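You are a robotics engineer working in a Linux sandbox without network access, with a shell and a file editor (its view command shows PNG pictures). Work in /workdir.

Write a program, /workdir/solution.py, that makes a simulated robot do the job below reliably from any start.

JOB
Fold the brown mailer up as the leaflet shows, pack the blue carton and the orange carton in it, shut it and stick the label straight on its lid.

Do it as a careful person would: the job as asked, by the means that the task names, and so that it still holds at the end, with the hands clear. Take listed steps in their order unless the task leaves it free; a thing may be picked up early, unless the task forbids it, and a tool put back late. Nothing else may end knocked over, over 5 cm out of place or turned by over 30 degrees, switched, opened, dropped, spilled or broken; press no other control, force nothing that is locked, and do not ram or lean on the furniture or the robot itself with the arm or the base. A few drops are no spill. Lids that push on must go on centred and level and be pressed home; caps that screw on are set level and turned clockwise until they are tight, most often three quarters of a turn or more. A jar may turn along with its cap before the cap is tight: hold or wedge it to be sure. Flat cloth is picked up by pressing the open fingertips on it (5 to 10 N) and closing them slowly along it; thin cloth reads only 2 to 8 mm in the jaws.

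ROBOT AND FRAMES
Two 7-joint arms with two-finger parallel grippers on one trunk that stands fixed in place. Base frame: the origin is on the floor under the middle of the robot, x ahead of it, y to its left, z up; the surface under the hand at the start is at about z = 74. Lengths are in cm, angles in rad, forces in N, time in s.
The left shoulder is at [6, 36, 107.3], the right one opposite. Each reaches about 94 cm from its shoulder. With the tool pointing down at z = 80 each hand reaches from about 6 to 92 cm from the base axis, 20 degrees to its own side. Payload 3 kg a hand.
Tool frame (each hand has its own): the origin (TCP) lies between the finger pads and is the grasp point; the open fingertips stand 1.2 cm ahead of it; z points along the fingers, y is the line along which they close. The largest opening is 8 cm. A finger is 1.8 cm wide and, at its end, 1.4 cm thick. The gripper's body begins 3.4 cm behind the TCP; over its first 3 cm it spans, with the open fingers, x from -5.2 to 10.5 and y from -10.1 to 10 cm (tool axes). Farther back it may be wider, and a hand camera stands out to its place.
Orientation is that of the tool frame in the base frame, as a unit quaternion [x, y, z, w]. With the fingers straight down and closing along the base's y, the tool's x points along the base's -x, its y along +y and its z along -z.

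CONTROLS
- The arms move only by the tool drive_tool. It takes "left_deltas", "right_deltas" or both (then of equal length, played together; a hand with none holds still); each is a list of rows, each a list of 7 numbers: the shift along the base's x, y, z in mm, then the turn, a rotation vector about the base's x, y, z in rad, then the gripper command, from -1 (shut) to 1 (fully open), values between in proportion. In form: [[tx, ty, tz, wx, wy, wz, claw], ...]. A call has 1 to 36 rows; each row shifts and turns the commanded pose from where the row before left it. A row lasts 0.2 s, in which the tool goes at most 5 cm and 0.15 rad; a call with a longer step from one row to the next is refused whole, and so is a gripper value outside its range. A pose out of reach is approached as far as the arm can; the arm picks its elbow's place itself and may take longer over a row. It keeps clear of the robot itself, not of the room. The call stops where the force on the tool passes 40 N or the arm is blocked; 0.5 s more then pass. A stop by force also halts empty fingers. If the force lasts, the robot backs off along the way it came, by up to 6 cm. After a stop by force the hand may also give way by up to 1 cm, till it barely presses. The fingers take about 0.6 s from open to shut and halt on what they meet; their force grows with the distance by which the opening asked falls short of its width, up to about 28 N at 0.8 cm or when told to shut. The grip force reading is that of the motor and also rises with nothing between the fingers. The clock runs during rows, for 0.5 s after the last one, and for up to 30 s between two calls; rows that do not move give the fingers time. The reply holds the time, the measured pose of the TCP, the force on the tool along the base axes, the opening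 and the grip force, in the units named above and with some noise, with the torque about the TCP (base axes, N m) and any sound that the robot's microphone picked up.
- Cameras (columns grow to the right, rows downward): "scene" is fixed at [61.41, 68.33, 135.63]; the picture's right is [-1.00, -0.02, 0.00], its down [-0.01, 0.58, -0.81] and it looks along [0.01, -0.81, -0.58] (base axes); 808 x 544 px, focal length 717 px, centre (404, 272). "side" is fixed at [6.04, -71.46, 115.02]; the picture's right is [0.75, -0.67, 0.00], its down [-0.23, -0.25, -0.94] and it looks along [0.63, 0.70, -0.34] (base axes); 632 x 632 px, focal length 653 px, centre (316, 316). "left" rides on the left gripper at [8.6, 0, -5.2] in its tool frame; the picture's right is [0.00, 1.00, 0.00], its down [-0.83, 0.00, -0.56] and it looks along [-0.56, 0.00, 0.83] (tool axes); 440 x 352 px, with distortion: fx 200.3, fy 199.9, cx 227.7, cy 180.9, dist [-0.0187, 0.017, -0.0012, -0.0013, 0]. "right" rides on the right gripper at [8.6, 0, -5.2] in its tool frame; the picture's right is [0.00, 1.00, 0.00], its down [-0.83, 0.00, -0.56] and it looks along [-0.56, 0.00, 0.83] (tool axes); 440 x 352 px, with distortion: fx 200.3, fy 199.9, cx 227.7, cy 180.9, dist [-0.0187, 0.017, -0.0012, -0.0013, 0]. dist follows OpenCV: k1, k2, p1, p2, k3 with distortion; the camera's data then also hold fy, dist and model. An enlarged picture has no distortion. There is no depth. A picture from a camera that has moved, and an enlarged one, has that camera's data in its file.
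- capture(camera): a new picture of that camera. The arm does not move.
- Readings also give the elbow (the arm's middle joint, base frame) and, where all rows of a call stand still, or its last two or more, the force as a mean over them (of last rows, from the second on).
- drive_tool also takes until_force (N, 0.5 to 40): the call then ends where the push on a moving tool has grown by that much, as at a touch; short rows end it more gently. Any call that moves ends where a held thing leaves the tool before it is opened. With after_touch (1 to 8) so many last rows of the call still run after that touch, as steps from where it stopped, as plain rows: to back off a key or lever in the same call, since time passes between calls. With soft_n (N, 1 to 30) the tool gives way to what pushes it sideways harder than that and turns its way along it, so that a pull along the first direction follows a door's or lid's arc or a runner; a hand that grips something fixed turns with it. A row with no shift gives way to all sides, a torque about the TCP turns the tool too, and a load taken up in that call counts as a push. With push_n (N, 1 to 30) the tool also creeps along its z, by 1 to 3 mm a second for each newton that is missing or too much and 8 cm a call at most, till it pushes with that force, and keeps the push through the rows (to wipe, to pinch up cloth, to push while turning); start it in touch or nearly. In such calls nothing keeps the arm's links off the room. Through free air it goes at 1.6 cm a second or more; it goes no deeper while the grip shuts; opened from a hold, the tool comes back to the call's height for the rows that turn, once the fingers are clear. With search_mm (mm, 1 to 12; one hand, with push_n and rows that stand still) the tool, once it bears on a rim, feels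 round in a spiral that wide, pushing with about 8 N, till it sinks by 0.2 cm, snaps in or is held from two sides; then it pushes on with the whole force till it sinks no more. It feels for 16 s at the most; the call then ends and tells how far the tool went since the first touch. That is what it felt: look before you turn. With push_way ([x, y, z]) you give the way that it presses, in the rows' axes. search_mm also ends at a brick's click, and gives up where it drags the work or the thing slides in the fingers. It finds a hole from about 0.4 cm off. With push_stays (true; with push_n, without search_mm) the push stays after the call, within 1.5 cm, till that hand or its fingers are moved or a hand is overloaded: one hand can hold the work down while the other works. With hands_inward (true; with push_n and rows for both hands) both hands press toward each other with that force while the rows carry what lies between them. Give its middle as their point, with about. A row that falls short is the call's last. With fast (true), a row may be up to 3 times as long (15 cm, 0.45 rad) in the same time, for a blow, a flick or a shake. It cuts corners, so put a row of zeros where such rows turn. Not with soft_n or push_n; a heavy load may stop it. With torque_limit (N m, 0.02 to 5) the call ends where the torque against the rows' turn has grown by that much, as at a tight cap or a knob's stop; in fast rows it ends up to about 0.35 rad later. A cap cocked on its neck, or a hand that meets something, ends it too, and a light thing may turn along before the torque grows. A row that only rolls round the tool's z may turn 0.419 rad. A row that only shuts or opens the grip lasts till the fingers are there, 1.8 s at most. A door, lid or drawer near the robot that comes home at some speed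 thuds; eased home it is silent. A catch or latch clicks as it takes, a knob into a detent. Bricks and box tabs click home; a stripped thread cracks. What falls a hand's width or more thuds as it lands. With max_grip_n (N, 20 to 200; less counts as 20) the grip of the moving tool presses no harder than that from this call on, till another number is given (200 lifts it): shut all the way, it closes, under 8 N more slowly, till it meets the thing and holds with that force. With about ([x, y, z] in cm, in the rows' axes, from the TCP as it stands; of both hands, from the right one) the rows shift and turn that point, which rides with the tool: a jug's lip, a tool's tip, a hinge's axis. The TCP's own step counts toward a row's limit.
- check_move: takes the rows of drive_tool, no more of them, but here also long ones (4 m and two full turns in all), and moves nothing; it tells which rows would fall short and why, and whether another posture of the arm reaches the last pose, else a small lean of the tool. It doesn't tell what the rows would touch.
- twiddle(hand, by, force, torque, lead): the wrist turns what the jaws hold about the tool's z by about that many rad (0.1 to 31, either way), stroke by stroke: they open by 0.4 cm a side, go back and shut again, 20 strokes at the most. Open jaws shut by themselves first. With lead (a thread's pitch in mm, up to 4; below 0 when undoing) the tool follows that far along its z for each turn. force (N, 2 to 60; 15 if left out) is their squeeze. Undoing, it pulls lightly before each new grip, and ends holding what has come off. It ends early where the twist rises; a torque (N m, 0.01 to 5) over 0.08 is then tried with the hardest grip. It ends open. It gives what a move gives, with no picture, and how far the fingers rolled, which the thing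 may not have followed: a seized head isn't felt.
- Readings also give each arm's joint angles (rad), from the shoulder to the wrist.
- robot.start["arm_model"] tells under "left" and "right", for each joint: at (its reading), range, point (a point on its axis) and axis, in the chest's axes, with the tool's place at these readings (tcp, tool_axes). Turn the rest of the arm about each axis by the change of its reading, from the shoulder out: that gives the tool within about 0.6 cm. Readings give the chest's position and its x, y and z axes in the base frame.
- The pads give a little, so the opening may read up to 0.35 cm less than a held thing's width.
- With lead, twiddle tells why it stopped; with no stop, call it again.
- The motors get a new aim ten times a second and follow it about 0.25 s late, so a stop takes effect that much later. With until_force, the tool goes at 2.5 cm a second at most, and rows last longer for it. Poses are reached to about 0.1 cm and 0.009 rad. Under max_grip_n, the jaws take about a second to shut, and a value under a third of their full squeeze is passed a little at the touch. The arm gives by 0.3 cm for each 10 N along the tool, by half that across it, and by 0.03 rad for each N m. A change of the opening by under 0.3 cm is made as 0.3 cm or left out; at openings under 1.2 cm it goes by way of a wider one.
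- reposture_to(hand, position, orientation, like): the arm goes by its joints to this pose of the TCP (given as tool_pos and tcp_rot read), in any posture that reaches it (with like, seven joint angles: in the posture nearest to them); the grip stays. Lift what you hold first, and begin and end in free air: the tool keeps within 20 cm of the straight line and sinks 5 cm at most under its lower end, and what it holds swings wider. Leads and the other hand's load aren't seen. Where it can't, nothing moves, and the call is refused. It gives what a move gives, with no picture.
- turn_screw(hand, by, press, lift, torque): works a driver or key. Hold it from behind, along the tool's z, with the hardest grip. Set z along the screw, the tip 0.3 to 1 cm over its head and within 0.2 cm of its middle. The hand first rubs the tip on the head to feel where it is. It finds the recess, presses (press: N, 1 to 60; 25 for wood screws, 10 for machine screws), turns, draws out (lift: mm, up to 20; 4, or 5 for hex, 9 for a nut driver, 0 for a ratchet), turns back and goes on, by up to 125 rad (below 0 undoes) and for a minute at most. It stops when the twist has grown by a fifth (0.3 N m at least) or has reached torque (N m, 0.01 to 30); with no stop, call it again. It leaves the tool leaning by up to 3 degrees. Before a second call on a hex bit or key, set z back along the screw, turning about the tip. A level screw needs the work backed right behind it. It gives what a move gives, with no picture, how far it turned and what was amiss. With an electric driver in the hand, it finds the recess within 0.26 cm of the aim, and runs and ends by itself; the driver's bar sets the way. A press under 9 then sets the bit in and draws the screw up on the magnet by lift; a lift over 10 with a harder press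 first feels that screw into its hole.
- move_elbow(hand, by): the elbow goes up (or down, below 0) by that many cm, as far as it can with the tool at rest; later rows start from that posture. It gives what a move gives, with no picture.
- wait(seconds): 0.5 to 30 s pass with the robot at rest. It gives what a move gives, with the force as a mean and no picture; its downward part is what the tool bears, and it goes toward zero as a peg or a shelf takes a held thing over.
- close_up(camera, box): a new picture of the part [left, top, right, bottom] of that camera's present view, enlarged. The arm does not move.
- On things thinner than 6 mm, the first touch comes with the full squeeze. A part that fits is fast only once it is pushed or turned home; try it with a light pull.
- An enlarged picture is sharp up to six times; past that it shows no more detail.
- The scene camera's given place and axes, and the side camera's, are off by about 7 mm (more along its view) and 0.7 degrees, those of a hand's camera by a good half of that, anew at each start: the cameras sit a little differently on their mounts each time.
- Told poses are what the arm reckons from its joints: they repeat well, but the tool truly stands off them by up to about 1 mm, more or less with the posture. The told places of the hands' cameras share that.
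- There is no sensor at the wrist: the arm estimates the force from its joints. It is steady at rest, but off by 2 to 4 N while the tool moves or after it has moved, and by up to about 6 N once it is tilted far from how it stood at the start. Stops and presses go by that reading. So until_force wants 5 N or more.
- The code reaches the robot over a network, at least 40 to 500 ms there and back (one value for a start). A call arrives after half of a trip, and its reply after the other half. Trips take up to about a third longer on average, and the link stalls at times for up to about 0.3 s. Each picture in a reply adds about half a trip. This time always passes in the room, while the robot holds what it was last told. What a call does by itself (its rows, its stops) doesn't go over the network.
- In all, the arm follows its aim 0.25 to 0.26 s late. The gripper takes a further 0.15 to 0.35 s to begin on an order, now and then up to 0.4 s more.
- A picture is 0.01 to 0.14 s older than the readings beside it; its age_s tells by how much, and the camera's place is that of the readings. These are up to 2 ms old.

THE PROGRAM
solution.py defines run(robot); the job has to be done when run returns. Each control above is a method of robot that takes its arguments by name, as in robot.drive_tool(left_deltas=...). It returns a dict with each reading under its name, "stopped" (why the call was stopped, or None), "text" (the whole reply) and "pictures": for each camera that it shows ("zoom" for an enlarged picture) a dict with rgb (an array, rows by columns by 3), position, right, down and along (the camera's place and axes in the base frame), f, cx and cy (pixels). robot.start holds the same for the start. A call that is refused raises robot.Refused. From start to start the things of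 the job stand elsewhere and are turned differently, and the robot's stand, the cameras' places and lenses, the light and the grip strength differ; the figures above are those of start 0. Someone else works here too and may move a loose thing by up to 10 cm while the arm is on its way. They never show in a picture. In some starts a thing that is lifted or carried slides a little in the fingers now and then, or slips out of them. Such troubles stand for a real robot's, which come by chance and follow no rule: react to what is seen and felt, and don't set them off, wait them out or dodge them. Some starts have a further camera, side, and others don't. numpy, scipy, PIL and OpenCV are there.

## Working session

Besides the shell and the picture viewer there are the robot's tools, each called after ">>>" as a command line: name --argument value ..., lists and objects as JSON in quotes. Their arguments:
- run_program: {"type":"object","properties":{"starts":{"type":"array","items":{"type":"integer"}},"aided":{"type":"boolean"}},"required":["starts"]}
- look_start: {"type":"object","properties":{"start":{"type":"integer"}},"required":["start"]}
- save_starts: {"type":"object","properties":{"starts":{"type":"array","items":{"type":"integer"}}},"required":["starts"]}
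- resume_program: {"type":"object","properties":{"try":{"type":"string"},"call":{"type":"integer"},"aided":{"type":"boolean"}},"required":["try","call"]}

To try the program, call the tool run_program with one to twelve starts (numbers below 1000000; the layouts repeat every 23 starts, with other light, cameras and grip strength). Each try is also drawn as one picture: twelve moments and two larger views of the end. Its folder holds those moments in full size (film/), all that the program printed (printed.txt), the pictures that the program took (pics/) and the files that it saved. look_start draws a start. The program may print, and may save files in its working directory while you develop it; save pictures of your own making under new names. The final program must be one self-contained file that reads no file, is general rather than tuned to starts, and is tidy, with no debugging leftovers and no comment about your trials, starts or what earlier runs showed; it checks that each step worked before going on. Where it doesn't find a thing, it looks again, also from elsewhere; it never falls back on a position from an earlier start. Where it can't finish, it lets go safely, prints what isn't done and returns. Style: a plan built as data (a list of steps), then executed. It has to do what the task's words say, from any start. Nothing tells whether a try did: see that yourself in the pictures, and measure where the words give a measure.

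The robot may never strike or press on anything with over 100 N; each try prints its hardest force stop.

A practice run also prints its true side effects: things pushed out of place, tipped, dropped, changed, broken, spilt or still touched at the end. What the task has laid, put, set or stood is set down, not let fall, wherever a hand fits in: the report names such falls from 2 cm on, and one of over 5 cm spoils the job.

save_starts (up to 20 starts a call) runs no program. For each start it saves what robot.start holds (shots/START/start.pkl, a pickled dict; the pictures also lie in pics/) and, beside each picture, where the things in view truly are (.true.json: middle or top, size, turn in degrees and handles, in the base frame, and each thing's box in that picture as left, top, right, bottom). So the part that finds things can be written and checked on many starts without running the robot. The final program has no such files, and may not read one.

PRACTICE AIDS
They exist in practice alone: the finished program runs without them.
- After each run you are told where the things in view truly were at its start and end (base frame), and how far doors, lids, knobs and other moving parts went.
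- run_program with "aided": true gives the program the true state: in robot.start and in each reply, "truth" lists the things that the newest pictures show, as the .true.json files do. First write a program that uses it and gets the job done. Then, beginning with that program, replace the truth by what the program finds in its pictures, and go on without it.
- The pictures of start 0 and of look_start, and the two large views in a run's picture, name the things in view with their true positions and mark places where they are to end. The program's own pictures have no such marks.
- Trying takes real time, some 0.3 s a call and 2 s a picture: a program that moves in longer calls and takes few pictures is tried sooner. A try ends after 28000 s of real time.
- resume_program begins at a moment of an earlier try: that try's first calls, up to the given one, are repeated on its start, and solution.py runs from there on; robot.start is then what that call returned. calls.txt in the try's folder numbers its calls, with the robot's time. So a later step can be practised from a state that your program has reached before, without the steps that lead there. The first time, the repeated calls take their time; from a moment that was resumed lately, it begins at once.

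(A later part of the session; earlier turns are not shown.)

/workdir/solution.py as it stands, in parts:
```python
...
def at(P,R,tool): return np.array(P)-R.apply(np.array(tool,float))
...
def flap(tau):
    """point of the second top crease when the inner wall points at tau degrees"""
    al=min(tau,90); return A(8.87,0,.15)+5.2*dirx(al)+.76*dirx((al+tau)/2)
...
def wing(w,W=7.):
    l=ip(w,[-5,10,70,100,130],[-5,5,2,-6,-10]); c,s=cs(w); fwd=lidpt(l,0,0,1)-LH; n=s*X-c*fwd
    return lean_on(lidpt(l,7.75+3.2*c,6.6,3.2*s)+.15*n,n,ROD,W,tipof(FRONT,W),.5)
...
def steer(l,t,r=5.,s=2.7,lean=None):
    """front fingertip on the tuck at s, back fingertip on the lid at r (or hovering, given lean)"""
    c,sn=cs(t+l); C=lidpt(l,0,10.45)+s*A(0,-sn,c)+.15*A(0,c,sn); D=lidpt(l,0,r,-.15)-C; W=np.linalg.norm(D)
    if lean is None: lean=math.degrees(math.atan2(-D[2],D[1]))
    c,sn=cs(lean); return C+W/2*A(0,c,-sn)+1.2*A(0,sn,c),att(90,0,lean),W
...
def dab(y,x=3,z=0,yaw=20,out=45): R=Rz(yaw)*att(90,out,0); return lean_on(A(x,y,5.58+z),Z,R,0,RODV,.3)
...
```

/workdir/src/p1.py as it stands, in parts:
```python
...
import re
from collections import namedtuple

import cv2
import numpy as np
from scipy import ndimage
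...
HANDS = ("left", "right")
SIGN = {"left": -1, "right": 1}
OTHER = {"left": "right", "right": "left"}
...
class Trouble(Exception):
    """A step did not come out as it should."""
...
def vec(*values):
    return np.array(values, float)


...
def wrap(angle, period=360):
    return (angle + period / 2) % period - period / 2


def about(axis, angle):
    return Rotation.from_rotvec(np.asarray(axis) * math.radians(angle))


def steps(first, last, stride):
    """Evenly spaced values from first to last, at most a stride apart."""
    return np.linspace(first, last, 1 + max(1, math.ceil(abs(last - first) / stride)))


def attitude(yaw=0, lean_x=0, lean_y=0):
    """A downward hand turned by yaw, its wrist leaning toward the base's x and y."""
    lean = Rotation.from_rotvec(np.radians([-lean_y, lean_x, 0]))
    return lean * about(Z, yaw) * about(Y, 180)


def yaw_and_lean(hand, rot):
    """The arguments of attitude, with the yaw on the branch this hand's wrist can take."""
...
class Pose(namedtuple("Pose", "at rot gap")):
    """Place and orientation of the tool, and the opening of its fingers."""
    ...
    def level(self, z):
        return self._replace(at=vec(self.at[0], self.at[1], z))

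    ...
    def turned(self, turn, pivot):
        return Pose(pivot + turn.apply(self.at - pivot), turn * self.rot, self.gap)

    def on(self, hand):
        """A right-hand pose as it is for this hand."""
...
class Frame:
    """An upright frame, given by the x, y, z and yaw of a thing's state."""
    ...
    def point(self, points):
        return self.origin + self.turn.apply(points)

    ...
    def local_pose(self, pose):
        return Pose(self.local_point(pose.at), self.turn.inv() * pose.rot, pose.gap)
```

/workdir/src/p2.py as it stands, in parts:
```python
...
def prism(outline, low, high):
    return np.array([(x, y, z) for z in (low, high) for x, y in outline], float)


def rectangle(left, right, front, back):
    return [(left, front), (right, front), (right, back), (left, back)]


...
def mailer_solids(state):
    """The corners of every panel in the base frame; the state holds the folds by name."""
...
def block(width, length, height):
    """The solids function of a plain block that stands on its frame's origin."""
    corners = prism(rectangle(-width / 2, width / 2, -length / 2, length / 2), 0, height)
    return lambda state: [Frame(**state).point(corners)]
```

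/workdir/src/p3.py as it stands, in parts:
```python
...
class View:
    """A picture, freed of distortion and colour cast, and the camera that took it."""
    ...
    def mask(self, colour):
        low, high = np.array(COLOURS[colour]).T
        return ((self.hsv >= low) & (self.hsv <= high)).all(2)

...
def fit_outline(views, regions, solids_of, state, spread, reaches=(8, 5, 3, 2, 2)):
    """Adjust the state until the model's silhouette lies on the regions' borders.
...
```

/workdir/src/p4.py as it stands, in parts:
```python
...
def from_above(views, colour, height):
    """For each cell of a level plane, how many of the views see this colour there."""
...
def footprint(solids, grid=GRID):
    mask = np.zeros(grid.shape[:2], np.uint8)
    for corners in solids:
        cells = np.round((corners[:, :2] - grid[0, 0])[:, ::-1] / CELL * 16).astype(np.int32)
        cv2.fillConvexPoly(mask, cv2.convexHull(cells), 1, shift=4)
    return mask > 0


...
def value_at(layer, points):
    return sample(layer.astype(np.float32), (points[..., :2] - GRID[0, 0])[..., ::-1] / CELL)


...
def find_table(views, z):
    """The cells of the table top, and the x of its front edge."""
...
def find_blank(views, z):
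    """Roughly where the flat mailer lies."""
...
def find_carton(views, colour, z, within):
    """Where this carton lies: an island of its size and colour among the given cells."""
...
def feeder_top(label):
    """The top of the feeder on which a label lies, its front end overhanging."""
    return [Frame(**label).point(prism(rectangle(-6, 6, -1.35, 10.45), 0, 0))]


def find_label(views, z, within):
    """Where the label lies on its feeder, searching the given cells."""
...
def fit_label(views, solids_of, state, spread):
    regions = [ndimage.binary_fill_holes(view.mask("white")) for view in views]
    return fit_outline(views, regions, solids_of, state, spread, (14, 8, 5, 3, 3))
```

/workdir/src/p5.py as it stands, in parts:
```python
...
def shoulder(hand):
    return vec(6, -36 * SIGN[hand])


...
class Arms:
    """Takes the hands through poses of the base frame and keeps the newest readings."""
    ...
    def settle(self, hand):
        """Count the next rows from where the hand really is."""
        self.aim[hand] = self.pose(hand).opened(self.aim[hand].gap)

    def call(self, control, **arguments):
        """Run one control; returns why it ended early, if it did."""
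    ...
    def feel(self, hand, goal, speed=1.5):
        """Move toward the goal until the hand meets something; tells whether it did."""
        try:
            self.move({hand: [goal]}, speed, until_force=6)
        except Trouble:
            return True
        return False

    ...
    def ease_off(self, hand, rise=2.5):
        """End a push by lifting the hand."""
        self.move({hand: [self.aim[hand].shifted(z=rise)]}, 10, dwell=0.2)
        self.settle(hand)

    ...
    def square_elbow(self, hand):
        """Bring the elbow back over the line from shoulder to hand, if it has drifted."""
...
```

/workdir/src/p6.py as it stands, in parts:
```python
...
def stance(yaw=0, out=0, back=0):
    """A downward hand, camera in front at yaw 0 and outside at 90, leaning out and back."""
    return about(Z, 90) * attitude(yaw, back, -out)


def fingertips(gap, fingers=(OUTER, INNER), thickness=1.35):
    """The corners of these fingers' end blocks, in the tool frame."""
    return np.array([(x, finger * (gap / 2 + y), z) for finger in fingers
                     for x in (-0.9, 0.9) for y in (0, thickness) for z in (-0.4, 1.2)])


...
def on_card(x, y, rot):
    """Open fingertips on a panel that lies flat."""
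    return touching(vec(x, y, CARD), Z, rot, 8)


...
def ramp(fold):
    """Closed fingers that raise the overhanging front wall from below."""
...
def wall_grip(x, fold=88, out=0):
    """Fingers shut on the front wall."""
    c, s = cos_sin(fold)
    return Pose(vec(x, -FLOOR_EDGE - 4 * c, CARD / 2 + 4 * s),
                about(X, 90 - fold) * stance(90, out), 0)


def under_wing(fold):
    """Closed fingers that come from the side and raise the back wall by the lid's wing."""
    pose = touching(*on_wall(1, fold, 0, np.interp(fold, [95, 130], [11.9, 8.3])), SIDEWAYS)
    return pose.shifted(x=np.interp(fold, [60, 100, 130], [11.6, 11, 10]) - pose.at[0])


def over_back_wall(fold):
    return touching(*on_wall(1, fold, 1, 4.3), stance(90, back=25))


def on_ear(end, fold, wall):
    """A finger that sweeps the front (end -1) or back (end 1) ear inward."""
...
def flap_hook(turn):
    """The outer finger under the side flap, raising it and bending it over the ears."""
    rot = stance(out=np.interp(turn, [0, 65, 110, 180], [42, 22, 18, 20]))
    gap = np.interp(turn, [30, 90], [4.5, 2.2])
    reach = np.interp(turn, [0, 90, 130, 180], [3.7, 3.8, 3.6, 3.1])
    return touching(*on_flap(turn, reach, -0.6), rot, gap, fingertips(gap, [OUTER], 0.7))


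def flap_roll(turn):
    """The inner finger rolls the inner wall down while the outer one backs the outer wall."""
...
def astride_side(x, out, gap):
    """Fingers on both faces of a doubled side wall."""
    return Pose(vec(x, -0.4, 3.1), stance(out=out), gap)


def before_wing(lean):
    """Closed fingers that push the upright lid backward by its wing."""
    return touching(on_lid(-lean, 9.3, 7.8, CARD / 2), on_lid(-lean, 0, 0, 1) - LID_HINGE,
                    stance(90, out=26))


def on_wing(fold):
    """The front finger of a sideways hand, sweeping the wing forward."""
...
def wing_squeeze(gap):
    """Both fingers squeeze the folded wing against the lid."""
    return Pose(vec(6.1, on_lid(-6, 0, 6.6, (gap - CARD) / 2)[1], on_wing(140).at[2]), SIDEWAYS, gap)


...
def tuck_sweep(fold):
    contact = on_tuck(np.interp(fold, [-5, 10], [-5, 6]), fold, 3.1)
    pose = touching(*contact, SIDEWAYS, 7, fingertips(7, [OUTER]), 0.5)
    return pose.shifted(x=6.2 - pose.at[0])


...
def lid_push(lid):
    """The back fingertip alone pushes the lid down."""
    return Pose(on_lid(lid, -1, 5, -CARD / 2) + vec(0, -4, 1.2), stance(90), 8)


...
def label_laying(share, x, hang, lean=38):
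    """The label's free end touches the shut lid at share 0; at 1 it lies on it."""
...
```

```bash
cd /workdir; cat > src/p7.py <<'E'

# ---------------------------------------------------------------- where to work

FACING = -90
OVERHANG_SETBACK = 6.9
SPIN_CENTRE = vec(0, 6.3, 0)
SPIN_CIRCLE = [(23.5 * c, 6.3 + 23.5 * s) for c, s in map(cos_sin, range(0, 360, 15))]
NOOKS = {"front": (13.55, -5.55), "back": (13.55, 5.55), "tuck": (7.25, 21.15)}
NOOK_PAIRS = [("front", "back"), ("back", "front"), ("front", "tuck"), ("tuck", "front")]
HAND_OUTLINE = np.array([(x, y, 0) for x in (-2.9, 2.9) for y in steps(-10.3, 10.3, 2.5)]
                        + [(x, y, 0) for x in steps(-5.3, 11.3, 2.5) for y in (-1.5, 1.5)])

# What the mailer and the hands sweep over, at the table's edge and at the bench: first
# at the height of tall things, then also at the height of the cartons.
EDGE_SWEEP = [SPIN_CIRCLE, rectangle(-29.5, 0, -3, 3), rectangle(-22, 22, -11, 11)]
BENCH_SWEEP = [rectangle(-32, 32, -6, 5), rectangle(-27, 27, -11, 16)]
EDGE_LOW_SWEEP = [SPIN_CIRCLE, rectangle(0, 30, 12, 20)]
BENCH_LOW_SWEEP = [rectangle(-22, 24, -12, 13)]


def room_left(taken):
    return ndimage.distance_transform_edt(~taken) * CELL


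def swept(outlines, *states):
    """The cells under these outlines as their frame goes straight from state to state."""
    return footprint([np.vstack([Frame(**state).point(prism(outline, 0, 0)) for state in states])
                      for outline in outlines])


def slide_route(box, site):
    """The flat mailer's states as it is first shifted, then turned on the spot, to the site."""
    start, end = (Frame(**state).point(SPIN_CENTRE) for state in (box, site))
    shifts = steps(0, 1, 1.5 / max(np.linalg.norm(end - start), 0.1))
    turns = steps(0, wrap(site["yaw"] - box["yaw"]), 4)[1:]
    marks = [(start + (end - start) * share, box["yaw"]) for share in shifts]
    marks += [(end, box["yaw"] + turn) for turn in turns]
    return [dict(zip("xyz", centre - about(Z, yaw).apply(SPIN_CENTRE)), yaw=yaw) for centre, yaw in marks]


def slide_sweep(box, site):
    shifted = [state for state in slide_route(box, site) if state["yaw"] == box["yaw"]]
    return swept([panel.corners[:, :2] for panel in PANELS.values()], shifted[0], shifted[-1])


def carton_keep_out(box, site, bench):
    """Where no carton may lie: in the way of the work, or to be fetched past the upright lid."""
    lid = Frame(**bench).point([12, 6, 0])[:2] - shoulder("right")
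    out = GRID - shoulder("right")
    reach = np.linalg.norm(out, axis=2)
    along, beside = out @ lid / reach, out @ [lid[1], -lid[0]] / reach
    return (slide_sweep(box, site) | swept(EDGE_LOW_SWEEP, site) | swept(BENCH_LOW_SWEEP, site, bench)
            | ((along < reach) & (beside < 8)) | (reach > 82))


def choose_sites(box, edge, obstacles, cartons):
    """The mailer's place at the table's edge, and its place for the later folds: the bench."""
    choices = []
    for y in range(-30, 7, 2):
        site = dict(x=edge + OVERHANG_SETBACK, y=y, z=box["z"], yaw=FACING)
        needed = slide_sweep(box, site) | swept(EDGE_SWEEP, site)
        for x in {max(site["x"], x) for x in range(54, 63, 2)}:
            bench = dict(site, x=x)
            blocked = (needed | swept(BENCH_SWEEP, site, bench)) & obstacles
            room = value_at(room_left(carton_keep_out(box, site, bench)),
                            np.array([[carton["x"], carton["y"]] for carton in cartons]))
            cost = blocked.sum() + 0.5 * abs(y) + abs(x - 58) + 2 * (room < 4).sum()
            choices.append((cost, site, bench))
    return min(choices, key=lambda choice: choice[0])[1:]


def comfort(hand, pose, room):
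    """By about how many cm an upright, low hand keeps within reach and off tall things."""
    reach = np.linalg.norm(pose.at[:2] - shoulder(hand))
    yaw = yaw_and_lean(hand, pose.rot)[0] * SIGN[hand]
    clearance = value_at(room, pose.at + pose.rot.apply(HAND_OUTLINE)).min()
    return min(reach - 35, 82 - reach, (yaw + 50) / 5, (200 - yaw) / 5, clearance - 1)


def in_nook(nook, side, yaw, slack):
    """Closed fingertips on the table, in a concave corner of the flat mailer's outline."""
    (x, y), rot = NOOKS[nook], stance(yaw)
    size = np.abs(rot.apply(fingertips(0))).max(0)
    return Pose(vec(SIGN[side] * (x + size[0] + slack), y + np.sign(y) * (size[1] + slack), 1.2), rot, 0)


def choose_cage(route, edge, room):
    """The two opposite nooks by which the hands take the mailer farthest along its route.

    Returns each hand's nook, side and yaw, and the part of the route that they cover.
    """
    frames = [Frame(**state) for state in route]

    def merit(margins):
        margins = np.minimum.accumulate(margins)
        return (margins >= 0).sum(), margins[margins >= 0].min(initial=10)

    def best_hold(hand, nook, side):
        holds = []
        for yaw in (0, 90, 180, 270):
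            poses = [frame.pose(in_nook(nook, side, yaw, 0.2)) for frame in frames]
            margins = [min(comfort(hand, pose, room), 5 * (pose.at[0] - edge)) for pose in poses]
            holds.append(((nook, side, yaw), margins, np.array([pose.at for pose in poses])))
        return max(holds, key=lambda hold: merit(hold[1]))

    cages = []
    for nooks in NOOK_PAIRS:
        for hands in (HANDS, HANDS[::-1]):
            holds = {hand: best_hold(hand, nook, side) for hand, nook, side in zip(hands, nooks, HANDS)}
            abreast = (holds["left"][2] - holds["right"][2])[:, 1] - 18
            margins = np.min([holds["left"][1], holds["right"][1], abreast], 0)
            cages.append((merit(margins), {hand: holds[hand][0] for hand in HANDS}))
    (count, _), cage = max(cages, key=lambda cage: cage[0])
    if count < 2:
        raise Trouble("there is no room for the fingers beside the mailer")
    return cage, route[:count]


def carton_grip(carton, room):
    """The right hand's grip across the carton's short side, from the roomier end."""
    grips = [Frame(**carton).pose(Pose(about(Z, yaw).apply([0, -0.4, 2]), stance(yaw), 7)) for yaw in (0, 180)]
    return max(grips, key=lambda grip: min(comfort("right", grip, room), 3)
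               - abs(yaw_and_lean("right", grip.rot)[0] - 30) / 200)
E
cat > src/p8.py <<'E'

# ---------------------------------------------------------------- the job

TABLE_HEIGHT = 74.0
CARTON_SLOTS = {"blue": -4.0, "orange": 2.5}
LABEL_X = 3.0


class Job:
    """What is known of the things on the table, and the actions that fold and pack the mailer."""

    def __init__(self, robot):
        self.robot, self.arms = robot, Arms(robot)
        self.mounts, self.views, self.survey_views = {}, [], []
        self.box = self.site = self.bench = self.label = None
        self.cartons = {}
        self.table = self.edge = self.obstacles = self.keep_out = None
        self.surveys = 0

    # ------------------------------------------------ moving in the mailer's frame

    def move(self, hand, way, other_way=None, **options):
        """Move one hand, or both, through right-hand poses of the mailer's frame."""
        frame, ways = Frame(**self.box), {hand: way, OTHER[hand]: other_way}
        self.arms.move({hand: [frame.pose(pose.on(hand)) for pose in way]
                        for hand, way in ways.items() if way}, **options)

    def here(self, hand):
        return Frame(**self.box).local_pose(self.arms.aim[hand]).on(hand)

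    def go_home(self):
        """Both hands go up, out and to where their cameras see the mailer."""
        ways = {}
        for hand in HANDS:
            raised = self.here(hand).level(max(self.here(hand).at[2], 14))
            ways[hand] = [raised, raised.shifted(x=max(20 - raised.at[0], 0)), HOME]
        self.move("left", ways["left"], ways["right"], dwell=0.2)
        for hand in HANDS:
            self.arms.settle(hand)
            self.arms.square_elbow(hand)

    def let_go(self):
        """Open fingers that hold something, and draw each low hand back along its fingers."""
        for hand in HANDS:
            self.arms.settle(hand)
            now = self.arms.pose(hand)
            if now.at[2] < TABLE_HEIGHT + 18:
                gap = min(now.gap + 1.5, 8) if now.gap > 0.15 else 0
                self.arms.move({hand: [now.opened(gap)]}, dwell=0.6)
                self.arms.move({hand: [Pose(now.at - 8 * now.rot.apply(Z), now.rot, gap)]}, 8)
                self.arms.settle(hand)

    def hold_down(self, hand, pose, force=16, drop=0.6):
        """Land the open fingertips on the card and keep it pressed to the table."""
        self.confirm(hand)
        self.move(hand, [pose.shifted(z=drop)], speed=8)
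        self.arms.feel(hand, Frame(**self.box).pose(pose.shifted(z=-0.6).on(hand)))
        self.arms.press(hand, force, 1)

    def take_wall(self, hand, grip, other_way=None):
        """Come from above and in front, and shut the fingers on the front wall."""
        before = grip.shifted(y=-2).opened(6)
        self.move(hand, [before.shifted(x=8, z=12), before.shifted(z=7)], other_way)
        self.confirm(hand)
        self.move(hand, [before, grip.opened(2)], speed=10)
        self.move(hand, [grip], dwell=0.2)
        if not 0.08 < self.arms.pose(hand).gap < 0.7:
            raise Trouble("the front wall is not between the fingers")

    def leave_wall(self, hand):
        grip = self.here(hand)
        self.move(hand, [grip.opened(2)], dwell=0.4)
        self.move(hand, [grip.shifted(y=-2).opened(6), grip.shifted(y=-2, z=7).opened(6)], speed=12)

    # ------------------------------------------------ looking

    def capture(self, camera):
        self.arms.call(self.robot.capture, camera=camera)
        return View(camera, self.arms.reading["pictures"][camera], self.mounts.get(camera, np.zeros(6)))

    def survey(self):
        """Look over the table from several places, each time from new ones, and find the things."""
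        views = [self.capture("scene")]
        sway = (0, 8, -8)[self.surveys % 3]
        self.surveys += 1
        for x, y, z, yaw, lean in ((48, 26, 35, 0, 0), (60, 28, 33, 45, 0), (63, 21, 32, 100, 12)):
            self.arms.move({hand: [Pose(vec(x + sway / 2, sway - 5 - s * y, TABLE_HEIGHT + z),
                                        attitude(s * yaw, 0, s * lean), 8)] for hand, s in SIGN.items()},
                           dwell=0.2)
            views += [self.capture(hand) for hand in HANDS]
        self.survey_views = views
        self.box = self.calibrate(find_blank(views, TABLE_HEIGHT))
        self.table, self.edge = find_table(views, TABLE_HEIGHT)
        around = self.table & (room_left(footprint(mailer_solids(self.box))) > 1.5)
        self.cartons = {colour: find_carton(views, colour, TABLE_HEIGHT, around) for colour in CARTON_SLOTS}
        self.label = find_label(views, TABLE_HEIGHT, around)
        cartons = footprint([block(*CARTON)(carton)[0] for carton in self.cartons.values()])
        hidden = around & (from_above(views, "table", TABLE_HEIGHT) == 0) & (room_left(cartons) > 2.5)
        self.obstacles = (ndimage.binary_opening(hidden, iterations=2)
                          | footprint(block(*LABEL, 0)(self.label) + feeder_top(self.label)))
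        self.site, self.bench = choose_sites(self.box, self.edge, self.obstacles, self.cartons.values())
        self.keep_out = carton_keep_out(self.box, self.site, self.bench)

    def calibrate(self, blank):
        """Fit the flat mailer, and with it the cameras' mounts, to the survey's pictures."""
        views, spread = self.survey_views, dict(x=2, y=2, yaw=4)
        for view in views:
            view.mount = np.zeros(6)
            spread.update({(view.camera, i): 0.4 if view.camera in HANDS else 0.8 for i in range(6)})
        fit, match = fit_outline(views, [view.mask("card") for view in views], mailer_solids, blank,
                                 spread, (14, 10, 6, 4, 3, 2, 2))
        if match < 0.5:
            raise Trouble("the mailer's outline is not as expected")
        for view in views:
            view.mount = self.mounts[view.camera] = vec(*[fit[view.camera, i] for i in range(6)])
        return {name: fit[name] for name in blank}

    def look(self):
        self.go_home()
        self.views = [self.capture(hand) for hand in HANDS]

    def confirm(self, hand):
        """Make sure, just before a touch, that the mailer is still where it was."""

    # ------------------------------------------------ cartons

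    def pick(self, colour):
        """Take the carton, looking at it from close above until it is seen to stay."""
        room = room_left(self.obstacles)
        grip = carton_grip(self.cartons[colour], room)
        for _ in range(3):
            self.arms.move({"right": [grip.level(self.arms.aim["right"].at[2]), grip.shifted(z=10)]}, dwell=0.2)
            self.cartons[colour] = find_carton([self.capture("right")], colour, self.box["z"], self.table)
            before, grip = grip, carton_grip(self.cartons[colour], room)
            if np.linalg.norm(grip.at - before.at) < 2:
                break
        self.arms.move({"right": [grip.shifted(z=3), grip]}, 12)
        self.arms.move({"right": [grip.opened(3.8)]}, dwell=0.4)
        self.arms.move({"right": [grip.opened(3.8).shifted(z=2)]}, 10)
        self.check_carton_held()
        return grip.opened(3.8)

    def check_carton_held(self):
        if abs(self.arms.pose("right").gap - CARTON[0]) > 0.5:
            raise Trouble("the carton is not in the fingers")

    def set_down(self, pose):
        self.check_carton_held()
        self.arms.move({"right": [pose.shifted(z=1.2)]}, 8)
        self.arms.feel("right", pose.shifted(z=-0.8))
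        landed = self.arms.aim["right"].opened(5.3)
        self.arms.move({"right": [landed]}, dwell=0.4)
        self.arms.move({"right": [landed.shifted(z=2.5)]}, 10)

    def out_of_the_way(self, colour):
        carton = self.cartons[colour]
        return value_at(room_left(self.keep_out), np.array([[carton["x"], carton["y"]]]))[0] >= 4

    def park(self, colour):
        """Put the carton on the nearest free spot that the work does not need."""
        others = [block(*CARTON)(carton)[0] for name, carton in self.cartons.items() if name != colour]
        room = np.min([room_left(self.keep_out) - 5.5, room_left(~self.table) - 5, room_left(self.obstacles) - 12,
                       room_left(footprint(others)) - 7.5], 0)
        grip = self.pick(colour)
        spot = GRID.reshape(-1, 2)[np.argmin(np.linalg.norm(GRID - grip.at[:2], axis=2) - 30 * room.clip(None, 0))]
        self.cartons[colour] = dict(x=spot[0], y=spot[1], z=self.box["z"], yaw=FACING)
        goal = Frame(**self.cartons[colour]).pose(Pose(vec(0, -0.4, 2), stance(), grip.gap))
        self.arms.move({"right": [grip.shifted(z=3.5), goal.shifted(z=3.5)]})
        self.set_down(goal)

    def pack(self, colour):
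        """Lower the carton in where the fingers have room, and push it on to its place."""
        slot = CARTON_SLOTS[colour]
        goal = Pose(vec(np.clip(slot, -2.5, 2.5), -0.2, 2 + CARD), stance(), 3.8)
        self.pick(colour)
        self.move("right", [self.here("right").level(4), goal._replace(at=vec(24, -3, 5))])
        self.check_carton_held()
        self.move("right", [goal._replace(at=vec(20, -2, 9.5)), goal.shifted(y=-1.2).level(9.5), goal.level(7)])
        self.set_down(Frame(**self.box).pose(goal))
        if slot < goal.at[0]:
            pusher = goal.opened(0).shifted(x=4.3, z=0.2)
            self.move("right", [pusher.shifted(z=2.5), pusher, pusher.shifted(x=slot + 3.65 - pusher.at[0]),
                                pusher.shifted(x=-1.5)], speed=8)
        self.move("right", [self.here("right").level(8), goal.shifted(y=-2).level(14).opened(8)])

    # ------------------------------------------------ the folds

    def is_at(self, place, along, across, turned):
        return (abs(self.box["x"] - place["x"]) < along and abs(self.box["y"] - place["y"]) < across
                and abs(wrap(self.box["yaw"] - place["yaw"])) < turned)

    def slide(self):
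        """Cage the flat mailer between two fingertips and slide it toward the table's edge."""
        cage, route = choose_cage(slide_route(self.box, self.site), self.edge, room_left(self.obstacles))

        def poses(state, slack):
            return {hand: Frame(**state).pose(in_nook(*cage[hand], slack)) for hand in HANDS}

        self.arms.move({hand: [pose.shifted(z=17), pose.shifted(z=9)] for hand, pose in poses(self.box, 0.9).items()})
        self.confirm("right")
        self.arms.move({hand: [pose.shifted(z=0.7)] for hand, pose in poses(self.box, 0.9).items()}, 12)
        heights = {}
        for hand, pose in poses(self.box, 0.9).items():
            self.arms.feel(hand, pose.shifted(z=-1.5))
            heights[hand] = self.arms.pose(hand).at[2] + 0.05
            self.arms.move({hand: [pose.level(heights[hand])]})
        if abs(heights["left"] - heights["right"]) > 0.27:
            raise Trouble("a finger has landed on the mailer")
        track = [poses(state, 0.2) for state in route] + [poses(route[-1], 0.7)]
        self.arms.move({hand: [mark[hand].level(heights[hand]) for mark in track] for hand in HANDS}, 9, 25)
        self.box.update(route[-1])

    def fold_front(self):
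        """Fold the overhanging front wall well past upright, so that it springs back to upright."""
        hand = "right" if self.box["y"] > -8 else "left"
        rest, start = on_card(1.5, 1.5, stance(180, back=26)), ramp(self.box.get("front", 0) - 12)
        self.move(hand, [start.shifted(10, -6, 16), start.shifted(0, -6, 10)],
                  [rest.shifted(10, 0, 14), rest.shifted(z=5)])
        self.hold_down(OTHER[hand], rest, 20)
        self.move(hand, [start.shifted(y=-4), start], speed=15)
        self.move(hand, [ramp(fold) for fold in steps(self.box.get("front", 0), 140, 10)], speed=8)
        self.box["front"] = 85
        self.arms.press(hand, 24, 7)
        self.arms.ease_off(hand, 1.5)
        self.move(hand, [self.here(hand).shifted(0, -1.5, 1.5), ramp(80).shifted(0, -3, 6)], speed=12)
        self.arms.ease_off(OTHER[hand])

    def raise_back(self):
        """Tilt the mailer by its front wall, get a finger under the lid, and raise the back wall."""
        grip, start = wall_grip(3, self.box["front"]), under_wing(26)
        self.take_wall("left", grip, [Pose(vec(25, 14, 16), stance(), 0), start.shifted(7, 0, 4)])
        self.move("left", [grip.turned(about(Y, tilt), 20 * X) for tilt in (6, 12, 17)],
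                  [start.shifted(x=6)], speed=8, dwell=0.4)
        self.move("right", [start], speed=8)
        resting = grip.turned(about(X, 13), vec(0, -FLOOR_EDGE, -0.2))
        self.move("left", [resting], speed=5, dwell=0.2)
        self.move("left", [resting.opened(3)], dwell=0.4)
        self.move("left", [resting.opened(3).shifted(y=-1.5).level(10), ON_FLOOR.shifted(z=9)], speed=15)
        self.move("left", [ON_FLOOR.shifted(z=2.2)], speed=10)
        self.arms.feel("left", Frame(**self.box).pose(ON_FLOOR.shifted(z=-0.6).on("left")))
        self.arms.press("left", 16, 1.4)
        self.box["back"] = 42
        self.move("right", [under_wing(fold) for fold in steps(26, 92, 9)], speed=10, dwell=2)
        self.move("right", [under_wing(fold) for fold in steps(92, 38, 10)] + [under_wing(34).shifted(x=8)], speed=12)
        self.arms.ease_off("left")

    def crease_back(self):
        """Bend the back wall over by the lid, then press on the wall itself to set its crease."""
        first = self.box["back"] + self.box.get("lid", 0) / 2 - 14
        start = under_wing(first)
        self.move("left", [ON_FLAP.shifted(z=10), ON_FLAP.shifted(z=5)],
                  [Pose(vec(26, 12, 18), stance(), 0), start.shifted(8, 0, 2)])
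        self.hold_down("left", ON_FLAP)
        self.box["back"] = 86
        self.move("right", [start.shifted(x=4), *map(under_wing, steps(first, 139, 9))], speed=10)
        self.arms.ease_off("left")
        press = over_back_wall(136)
        self.move("left", [ON_FLAP.shifted(z=9), press.shifted(8, 2, 8), press.shifted(0, 1, 4), press.shifted(z=1)])
        self.arms.feel("left", Frame(**self.box).pose(press.shifted(z=-1.5).on("left")))
        self.arms.press("left", 25, 7, Frame(**self.box).turn.apply([0, -0.3, -0.95]))
        self.arms.ease_off("left", 3)
        self.move("left", [press.shifted(8, 2, 8), ON_FLAP.shifted(z=9), ON_FLAP.shifted(z=2)])
        self.hold_down("left", ON_FLAP, 12)
        self.move("right", [*map(under_wing, steps(139, 74, 9)), under_wing(72).shifted(9, 0, 2)], speed=12)
        self.arms.ease_off("left")

    def carry(self):
        """Draw the mailer by its front wall to the bench."""
        grip = wall_grip(3, self.box["front"])
        self.take_wall("right", grip)
        self.move("right", [grip.shifted(z=0.3)], speed=5)
        self.box.update(self.bench)
        self.move("right", [grip.shifted(z=0.3), grip], speed=10, spin=20)
        self.leave_wall("right")

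    def fold_ears(self, hand):
        """Sweep this side's ears inward, well past square, while the other hand holds its flap."""
        walls = {end: np.clip(self.box[name], 78, 88) for end, name in ((1, "back"), (-1, "front"))}
        start = on_ear(1, -16, walls[1])
        self.move(hand, [Pose(vec(24, 6, 18), stance(30, 15), 8), start.shifted(5, 0, 9)],
                  [ON_FLAP.shifted(z=10), ON_FLAP.shifted(z=5)])
        self.hold_down(OTHER[hand], ON_FLAP)
        self.box.update({f"{hand} back ear": 86, f"{hand} front ear": 86})
        self.move(hand, [start.shifted(x=5), start.shifted(x=2.5), start], speed=12)
        self.move(hand, [on_ear(1, fold, walls[1]) for fold in steps(0, 150, 13)], speed=6, dwell=5)
        rest, start = on_ear(1, 78, walls[1]), on_ear(-1, -28, walls[-1])
        self.move(hand, [on_ear(1, fold, walls[1]) for fold in steps(150, 78, 18)]
                  + [rest.shifted(0, -0.5, 2), rest.shifted(1, -1.5, 7)], speed=12)
        self.move(hand, [start.shifted(0, -1, 8), start.shifted(y=-1), start])
        self.move(hand, [on_ear(-1, fold, walls[-1]) for fold in steps(-28, 145, 12)], speed=7, dwell=5)
        self.move(hand, [on_ear(-1, fold, walls[-1]) for fold in steps(145, 70, 18)]
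                  + [on_ear(-1, 70, walls[-1]).shifted(z=8)], speed=12)
        self.arms.ease_off(OTHER[hand])

    def side_is_locked(self, hand):
        folds = [self.box.get(f"{hand} {name}", 0) for name in ("outer", "top", "inner")]
        return folds[0] > 80 and sum(folds) > 245

    def fold_side(self, hand):
        """Tilt the mailer to get under the side flap, fold it over the ears and lock it."""
        holder, grip, tilt = OTHER[hand], wall_grip(6, out=24), 14
        pivot = 9 if self.side_is_locked(holder) else 20

        def tilted(angle):
            return (lambda pose: pose.turned(about(Y, -angle), -pivot * X)), grip.turned(about(Y, angle), pivot * X)

        start = tilted(tilt)[0](flap_hook(0))
        self.take_wall(holder, grip)
        if self.side_is_locked(holder):
            self.lean_lid_back(hand)
        self.move(hand, [start.shifted(4, 0, 7), start.shifted(4, 0, 2)])
        self.move(hand, [start.shifted(4, 0, -0.5)], [tilted(angle)[1] for angle in steps(0, tilt, 5)], speed=8, dwell=0.4)
        self.move(hand, [start.shifted(z=-0.5), start], speed=8)
        shares = steps(0, 1, 0.15)[1:]
        self.move(hand, [tilted(tilt * (1 - share))[0](flap_hook(55 * share)) for share in shares],
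                  [tilted(tilt * (1 - share))[1] for share in shares], speed=6)
        self.box.update({f"{hand} {name}": 90 for name in ("outer", "top", "inner")})
        self.move(hand, [flap_hook(turn) for turn in steps(55, 190, 11)], speed=7, dwell=2)
        start = flap_roll(80)
        self.move(hand, [flap_hook(turn) for turn in steps(190, 100, 18)]
                  + [flap_hook(100).shifted(2, 0, 3.5), start.shifted(4, 0, 4), start.shifted(4, 0, -1.2),
                     start.shifted(-2, 0, -0.5), *map(flap_roll, steps(115, 150, 12))], speed=12)
        self.move(hand, [flap_roll(turn) for turn in steps(150, 240, 7)], speed=5)
        self.lock_side(hand)
        self.leave_wall(holder)

    def lean_lid_back(self, hand):
        """Give the lid a backward set, so that the side flap passes its wing."""
        start = before_wing(-20)
        self.move(hand, [start.shifted(10, 0, 4), start.shifted(8, 0, 2), start])
        self.move(hand, [before_wing(lean) for lean in steps(-20, 38, 12)], speed=8, dwell=2)
        self.move(hand, [before_wing(lean) for lean in steps(38, -15, 18)] + [start.shifted(10, 0, 2)], speed=14)

    def lock_side(self, hand):
        """Squeeze the doubled wall while rocking it, then press its tabs home with the palm."""
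        self.move(hand, [astride_side(8.05, -2, 2.3)], speed=3, dwell=0.2)
        self.move(hand, [astride_side(8.2, 3, 1.2), astride_side(8.4, 7, 0.5), astride_side(8.5, 12, 0.3),
                         astride_side(8.5, 0, 0.3)], speed=1, spin=9)
        self.move(hand, [astride_side(8.5, 0, 0.7)], dwell=0.4)
        self.arms.press(hand, 28, 2.4)
        self.arms.ease_off(hand, 0.7)
        self.move(hand, [self.here(hand).opened(7)], dwell=0.6)
        self.move(hand, [astride_side(8.5, 0, 7).level(10)], speed=12)

    def fold_wing(self, hand):
        """Sweep the wing forward and squeeze it against the lid; kink the tuck flap as well."""
        start = on_wing(-25)
        self.take_wall(OTHER[hand], wall_grip(3).shifted(z=-0.45),
                       [Pose(vec(27, 6, 22), stance(0, 20), 7), start.shifted(8, 0, 6)])
        self.box[f"{hand} wing"] = 85
        self.move(hand, [start.shifted(x=4), start], speed=12)
        self.move(hand, [on_wing(fold) for fold in steps(0, 135, 15)], speed=8)
        self.move(hand, [wing_squeeze(3.6), wing_squeeze(1.9)], speed=5, dwell=1.6)
        self.move(hand, [on_wing(130), on_wing(100), on_wing(70), on_wing(70).shifted(x=3)], speed=10)
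        if hand == "right":
            start = tuck_sweep(-25)
            self.box["tuck"] = 25
            self.move(hand, [start.shifted(x=8), start, *map(tuck_sweep, steps(0, 50, 13))], speed=10, dwell=3)
            self.move(hand, [tuck_sweep(15)], speed=10)
        self.move(hand, [self.here(hand).shifted(x=10)], speed=15)
        self.leave_wall(OTHER[hand])

    def shut_lid(self):
        """Fold the tuck flap with the palm, steer it in behind the front wall, press the lid home."""
        def palm(y, z):
            return Pose(vec(-1, y, z), stance(90), 8)

        self.move("left", [palm(-3, 26).shifted(x=9), palm(4.3, 23.5), palm(4.3, 17.5)],
                  [Pose(vec(26, 10, 18), stance(0, 20), 0), BACKSTOP.shifted(8, 3, 3), BACKSTOP.shifted(1, 2, 0)])
        self.move("left", [palm(4.3, 16.6), palm(3.5, 14.6), palm(2.5, 12.7)], speed=4, dwell=1.6)
        self.move("left", [palm(3.3, 15), palm(4.3, 22.5)], speed=12)
        self.box.update(lid=90, tuck=90)
        self.move("left", [steer(0, 45, 20).shifted(0, 0.5, 4.2)]
                  + [steer(lid, fold, 20) for lid, fold in ((0, 45), (3, 60), (7, 72), (12, 83))], speed=7)
        self.move("left", [steer(lid, 85, 20) for lid in steps(18, 42, 6)], [BACKSTOP], speed=6)
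        self.move("left", [steer(lid, fold) for lid, fold in ((46, 87), (50, 90), (54, 98), (58, 107), (62, 114),
                                                              (65, 114), (68, 108), (72, 102))], speed=3.5)
        self.move("left", [lid_push(lid) for lid in (72, 76, 80, 85, 89)], speed=5)
        self.move("left", [lid_push(89).level(12)], [BACKSTOP.shifted(1, 2, 0), BACKSTOP.shifted(10, 3, 6)], speed=10)
        thumb = Pose(vec(-1, -3.5, 6.65), stance(90), 0)
        self.move("left", [thumb.level(10), thumb], speed=6, dwell=2)

    # ------------------------------------------------ the label

    def take_label(self):
        """Pinch the label's overhanging end and peel it off its feeder."""
        def pinch(y, z, gap):
            rot = about(X, 33) * stance(-90)
            return Frame(**self.label).pose(Pose(vec(0, y, z) + gap / 2 * about(X, 33).apply(Y), rot, gap))

        above = Frame(**self.label).pose(Pose(vec(-2, -3, 14), stance(-90), 8))
        self.arms.move({"left": [above]}, dwell=0.2)
        view = self.capture("left")
        self.label = find_label([view], self.box["z"], self.table)
        self.label, _ = fit_label([view], block(*LABEL, 0), self.label, dict(x=1, y=1, yaw=6))
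        self.arms.move({"left": [pinch(-8, 8, 2.8), pinch(-8, 0.1, 2.8)]})
        self.arms.move({"left": [pinch(-3.9, 0.1, 2.8)]}, 5)
        self.arms.move({"left": [pinch(-3.5, 0.8, 1.6)]}, 2, dwell=0.4)
        self.arms.move({"left": [pinch(-3.3, 1.4, 0)]}, 2, dwell=0.4)
        self.arms.move({"left": [pinch(-3.5, 2.5, 0), pinch(-4, 4.5, 0), pinch(-5, 7.5, 0), pinch(-6, 10.5, 0)]}, 3)
        self.arms.move({"left": [above.opened(0)]})

    def stick_label(self):
        """Lay the label from its free end, hold it down, let go and press it on."""
        self.take_label()
        laid = label_laying(1, -LABEL_X, 7.7)
        start = label_laying(0, -LABEL_X, 7.7)
        self.move("left", [Pose(vec(0, -3, 21), stance(90), 0), start.shifted(z=6)],
                  [dab(LABEL_X, 2.5).shifted(16, 6, 10)])
        self.move("left", [start.shifted(z=1)], speed=8)
        self.move("left", [start, laid], speed=3)
        hold = dab(LABEL_X, 2.3)
        self.move("right", [hold.shifted(6, 3, 4), hold.shifted(z=1)])
        self.move("right", [hold.shifted(z=-0.25)], speed=2, dwell=0.6)
        opened = laid.shifted(0, 0.55, 0.45).opened(1.4)
        self.move("left", [opened], speed=2, dwell=0.6)
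        self.move("left", [opened.shifted(y=-3.5)], speed=2)
        self.move("left", [opened.shifted(0, -8, 5), HOME.opened(0)], speed=15)
        for x, y in ((0, 0), (0, -2.6), (-1.4, -2.6), (1.4, -2.6), (1.4, 2.6), (-1.4, 2.6)):
            press = dab(LABEL_X + x, y)
            self.move("right", [self.here("right").shifted(z=1), press.shifted(z=0.7), press.shifted(z=-0.3)],
                      speed=5, dwell=0.4)
E
cat > src/p9.py <<'E'

# ---------------------------------------------------------------- the plan

Step = namedtuple("Step", "title action done tries", defaults=(3,))


def make_plan(job):
    """The steps in their order, each with the test that tells whether it has been achieved."""
    def folded(least, *panels):
        return lambda: all(job.box.get(panel, 0) > least for panel in panels)

    plan = [Step("find the things", job.survey, lambda: job.keep_out is not None)]
    plan += [Step(f"move the {colour} carton aside", partial(job.park, colour), partial(job.out_of_the_way, colour))
             for colour in CARTON_SLOTS]
    plan += [
        Step("slide the mailer to the table's edge", job.slide, lambda: job.is_at(job.site, 0.8, 2, 3), 8),
        Step("fold the front wall up", job.fold_front, folded(76, "front")),
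        Step("raise the back wall", job.raise_back, folded(28, "back")),
        Step("fold the back wall up", job.crease_back, folded(74, "back")),
        Step("draw the mailer to the bench", job.carry, lambda: job.is_at(job.bench, 3, 3, 5)),
    ]
    plan += [Step(f"fold the {side} ears in", partial(job.fold_ears, side),
                  folded(70, f"{side} front ear", f"{side} back ear")) for side in HANDS[::-1]]
    plan += [Step(f"fold and lock the {side} side", partial(job.fold_side, side), partial(job.side_is_locked, side))
             for side in HANDS]
    plan += [Step(f"pack the {colour} carton", partial(job.pack, colour), partial(job.is_packed, colour))
             for colour in CARTON_SLOTS]
    plan += [Step(f"fold the {side} wing", partial(job.fold_wing, side), folded(72, f"{side} wing"))
             for side in HANDS]
    plan += [
        Step("shut the lid", job.shut_lid, folded(82, "lid")),
        Step("stick the label on", job.stick_label, job.label_is_on),
    ]
    return plan


def carry_out(job, step):
    """Try a step until it is seen to be achieved."""
    for _ in range(step.tries):
        if step.done():
            return
        try:
            step.action()
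        except Trouble as trouble:
            print(f"Could not {step.title} this time: {trouble}.")
            job.let_go()
        job.look()
    if not step.done():
        raise Trouble("every try has failed")


def run(robot):
    job = Job(robot)
    plan = make_plan(job)
    for number, step in enumerate(plan):
        try:
            carry_out(job, step)
        except Trouble as trouble:
            print(f"Stopped: {trouble}. Not done: {'; '.join(step.title for step in plan[number:])}.")
            with suppress(Trouble):
                job.let_go()
            return
    print("The mailer is folded, packed, shut and labelled.")
E
python - <<'E'
s=open('/workdir/src/p1.py').read()
s=s.replace("from collections import namedtuple\n","from collections import namedtuple\nfrom contextlib import suppress\nfrom functools import partial\n")
open('/workdir/src/p1.py','w').write(s)
E
```

```text
(no output)
```

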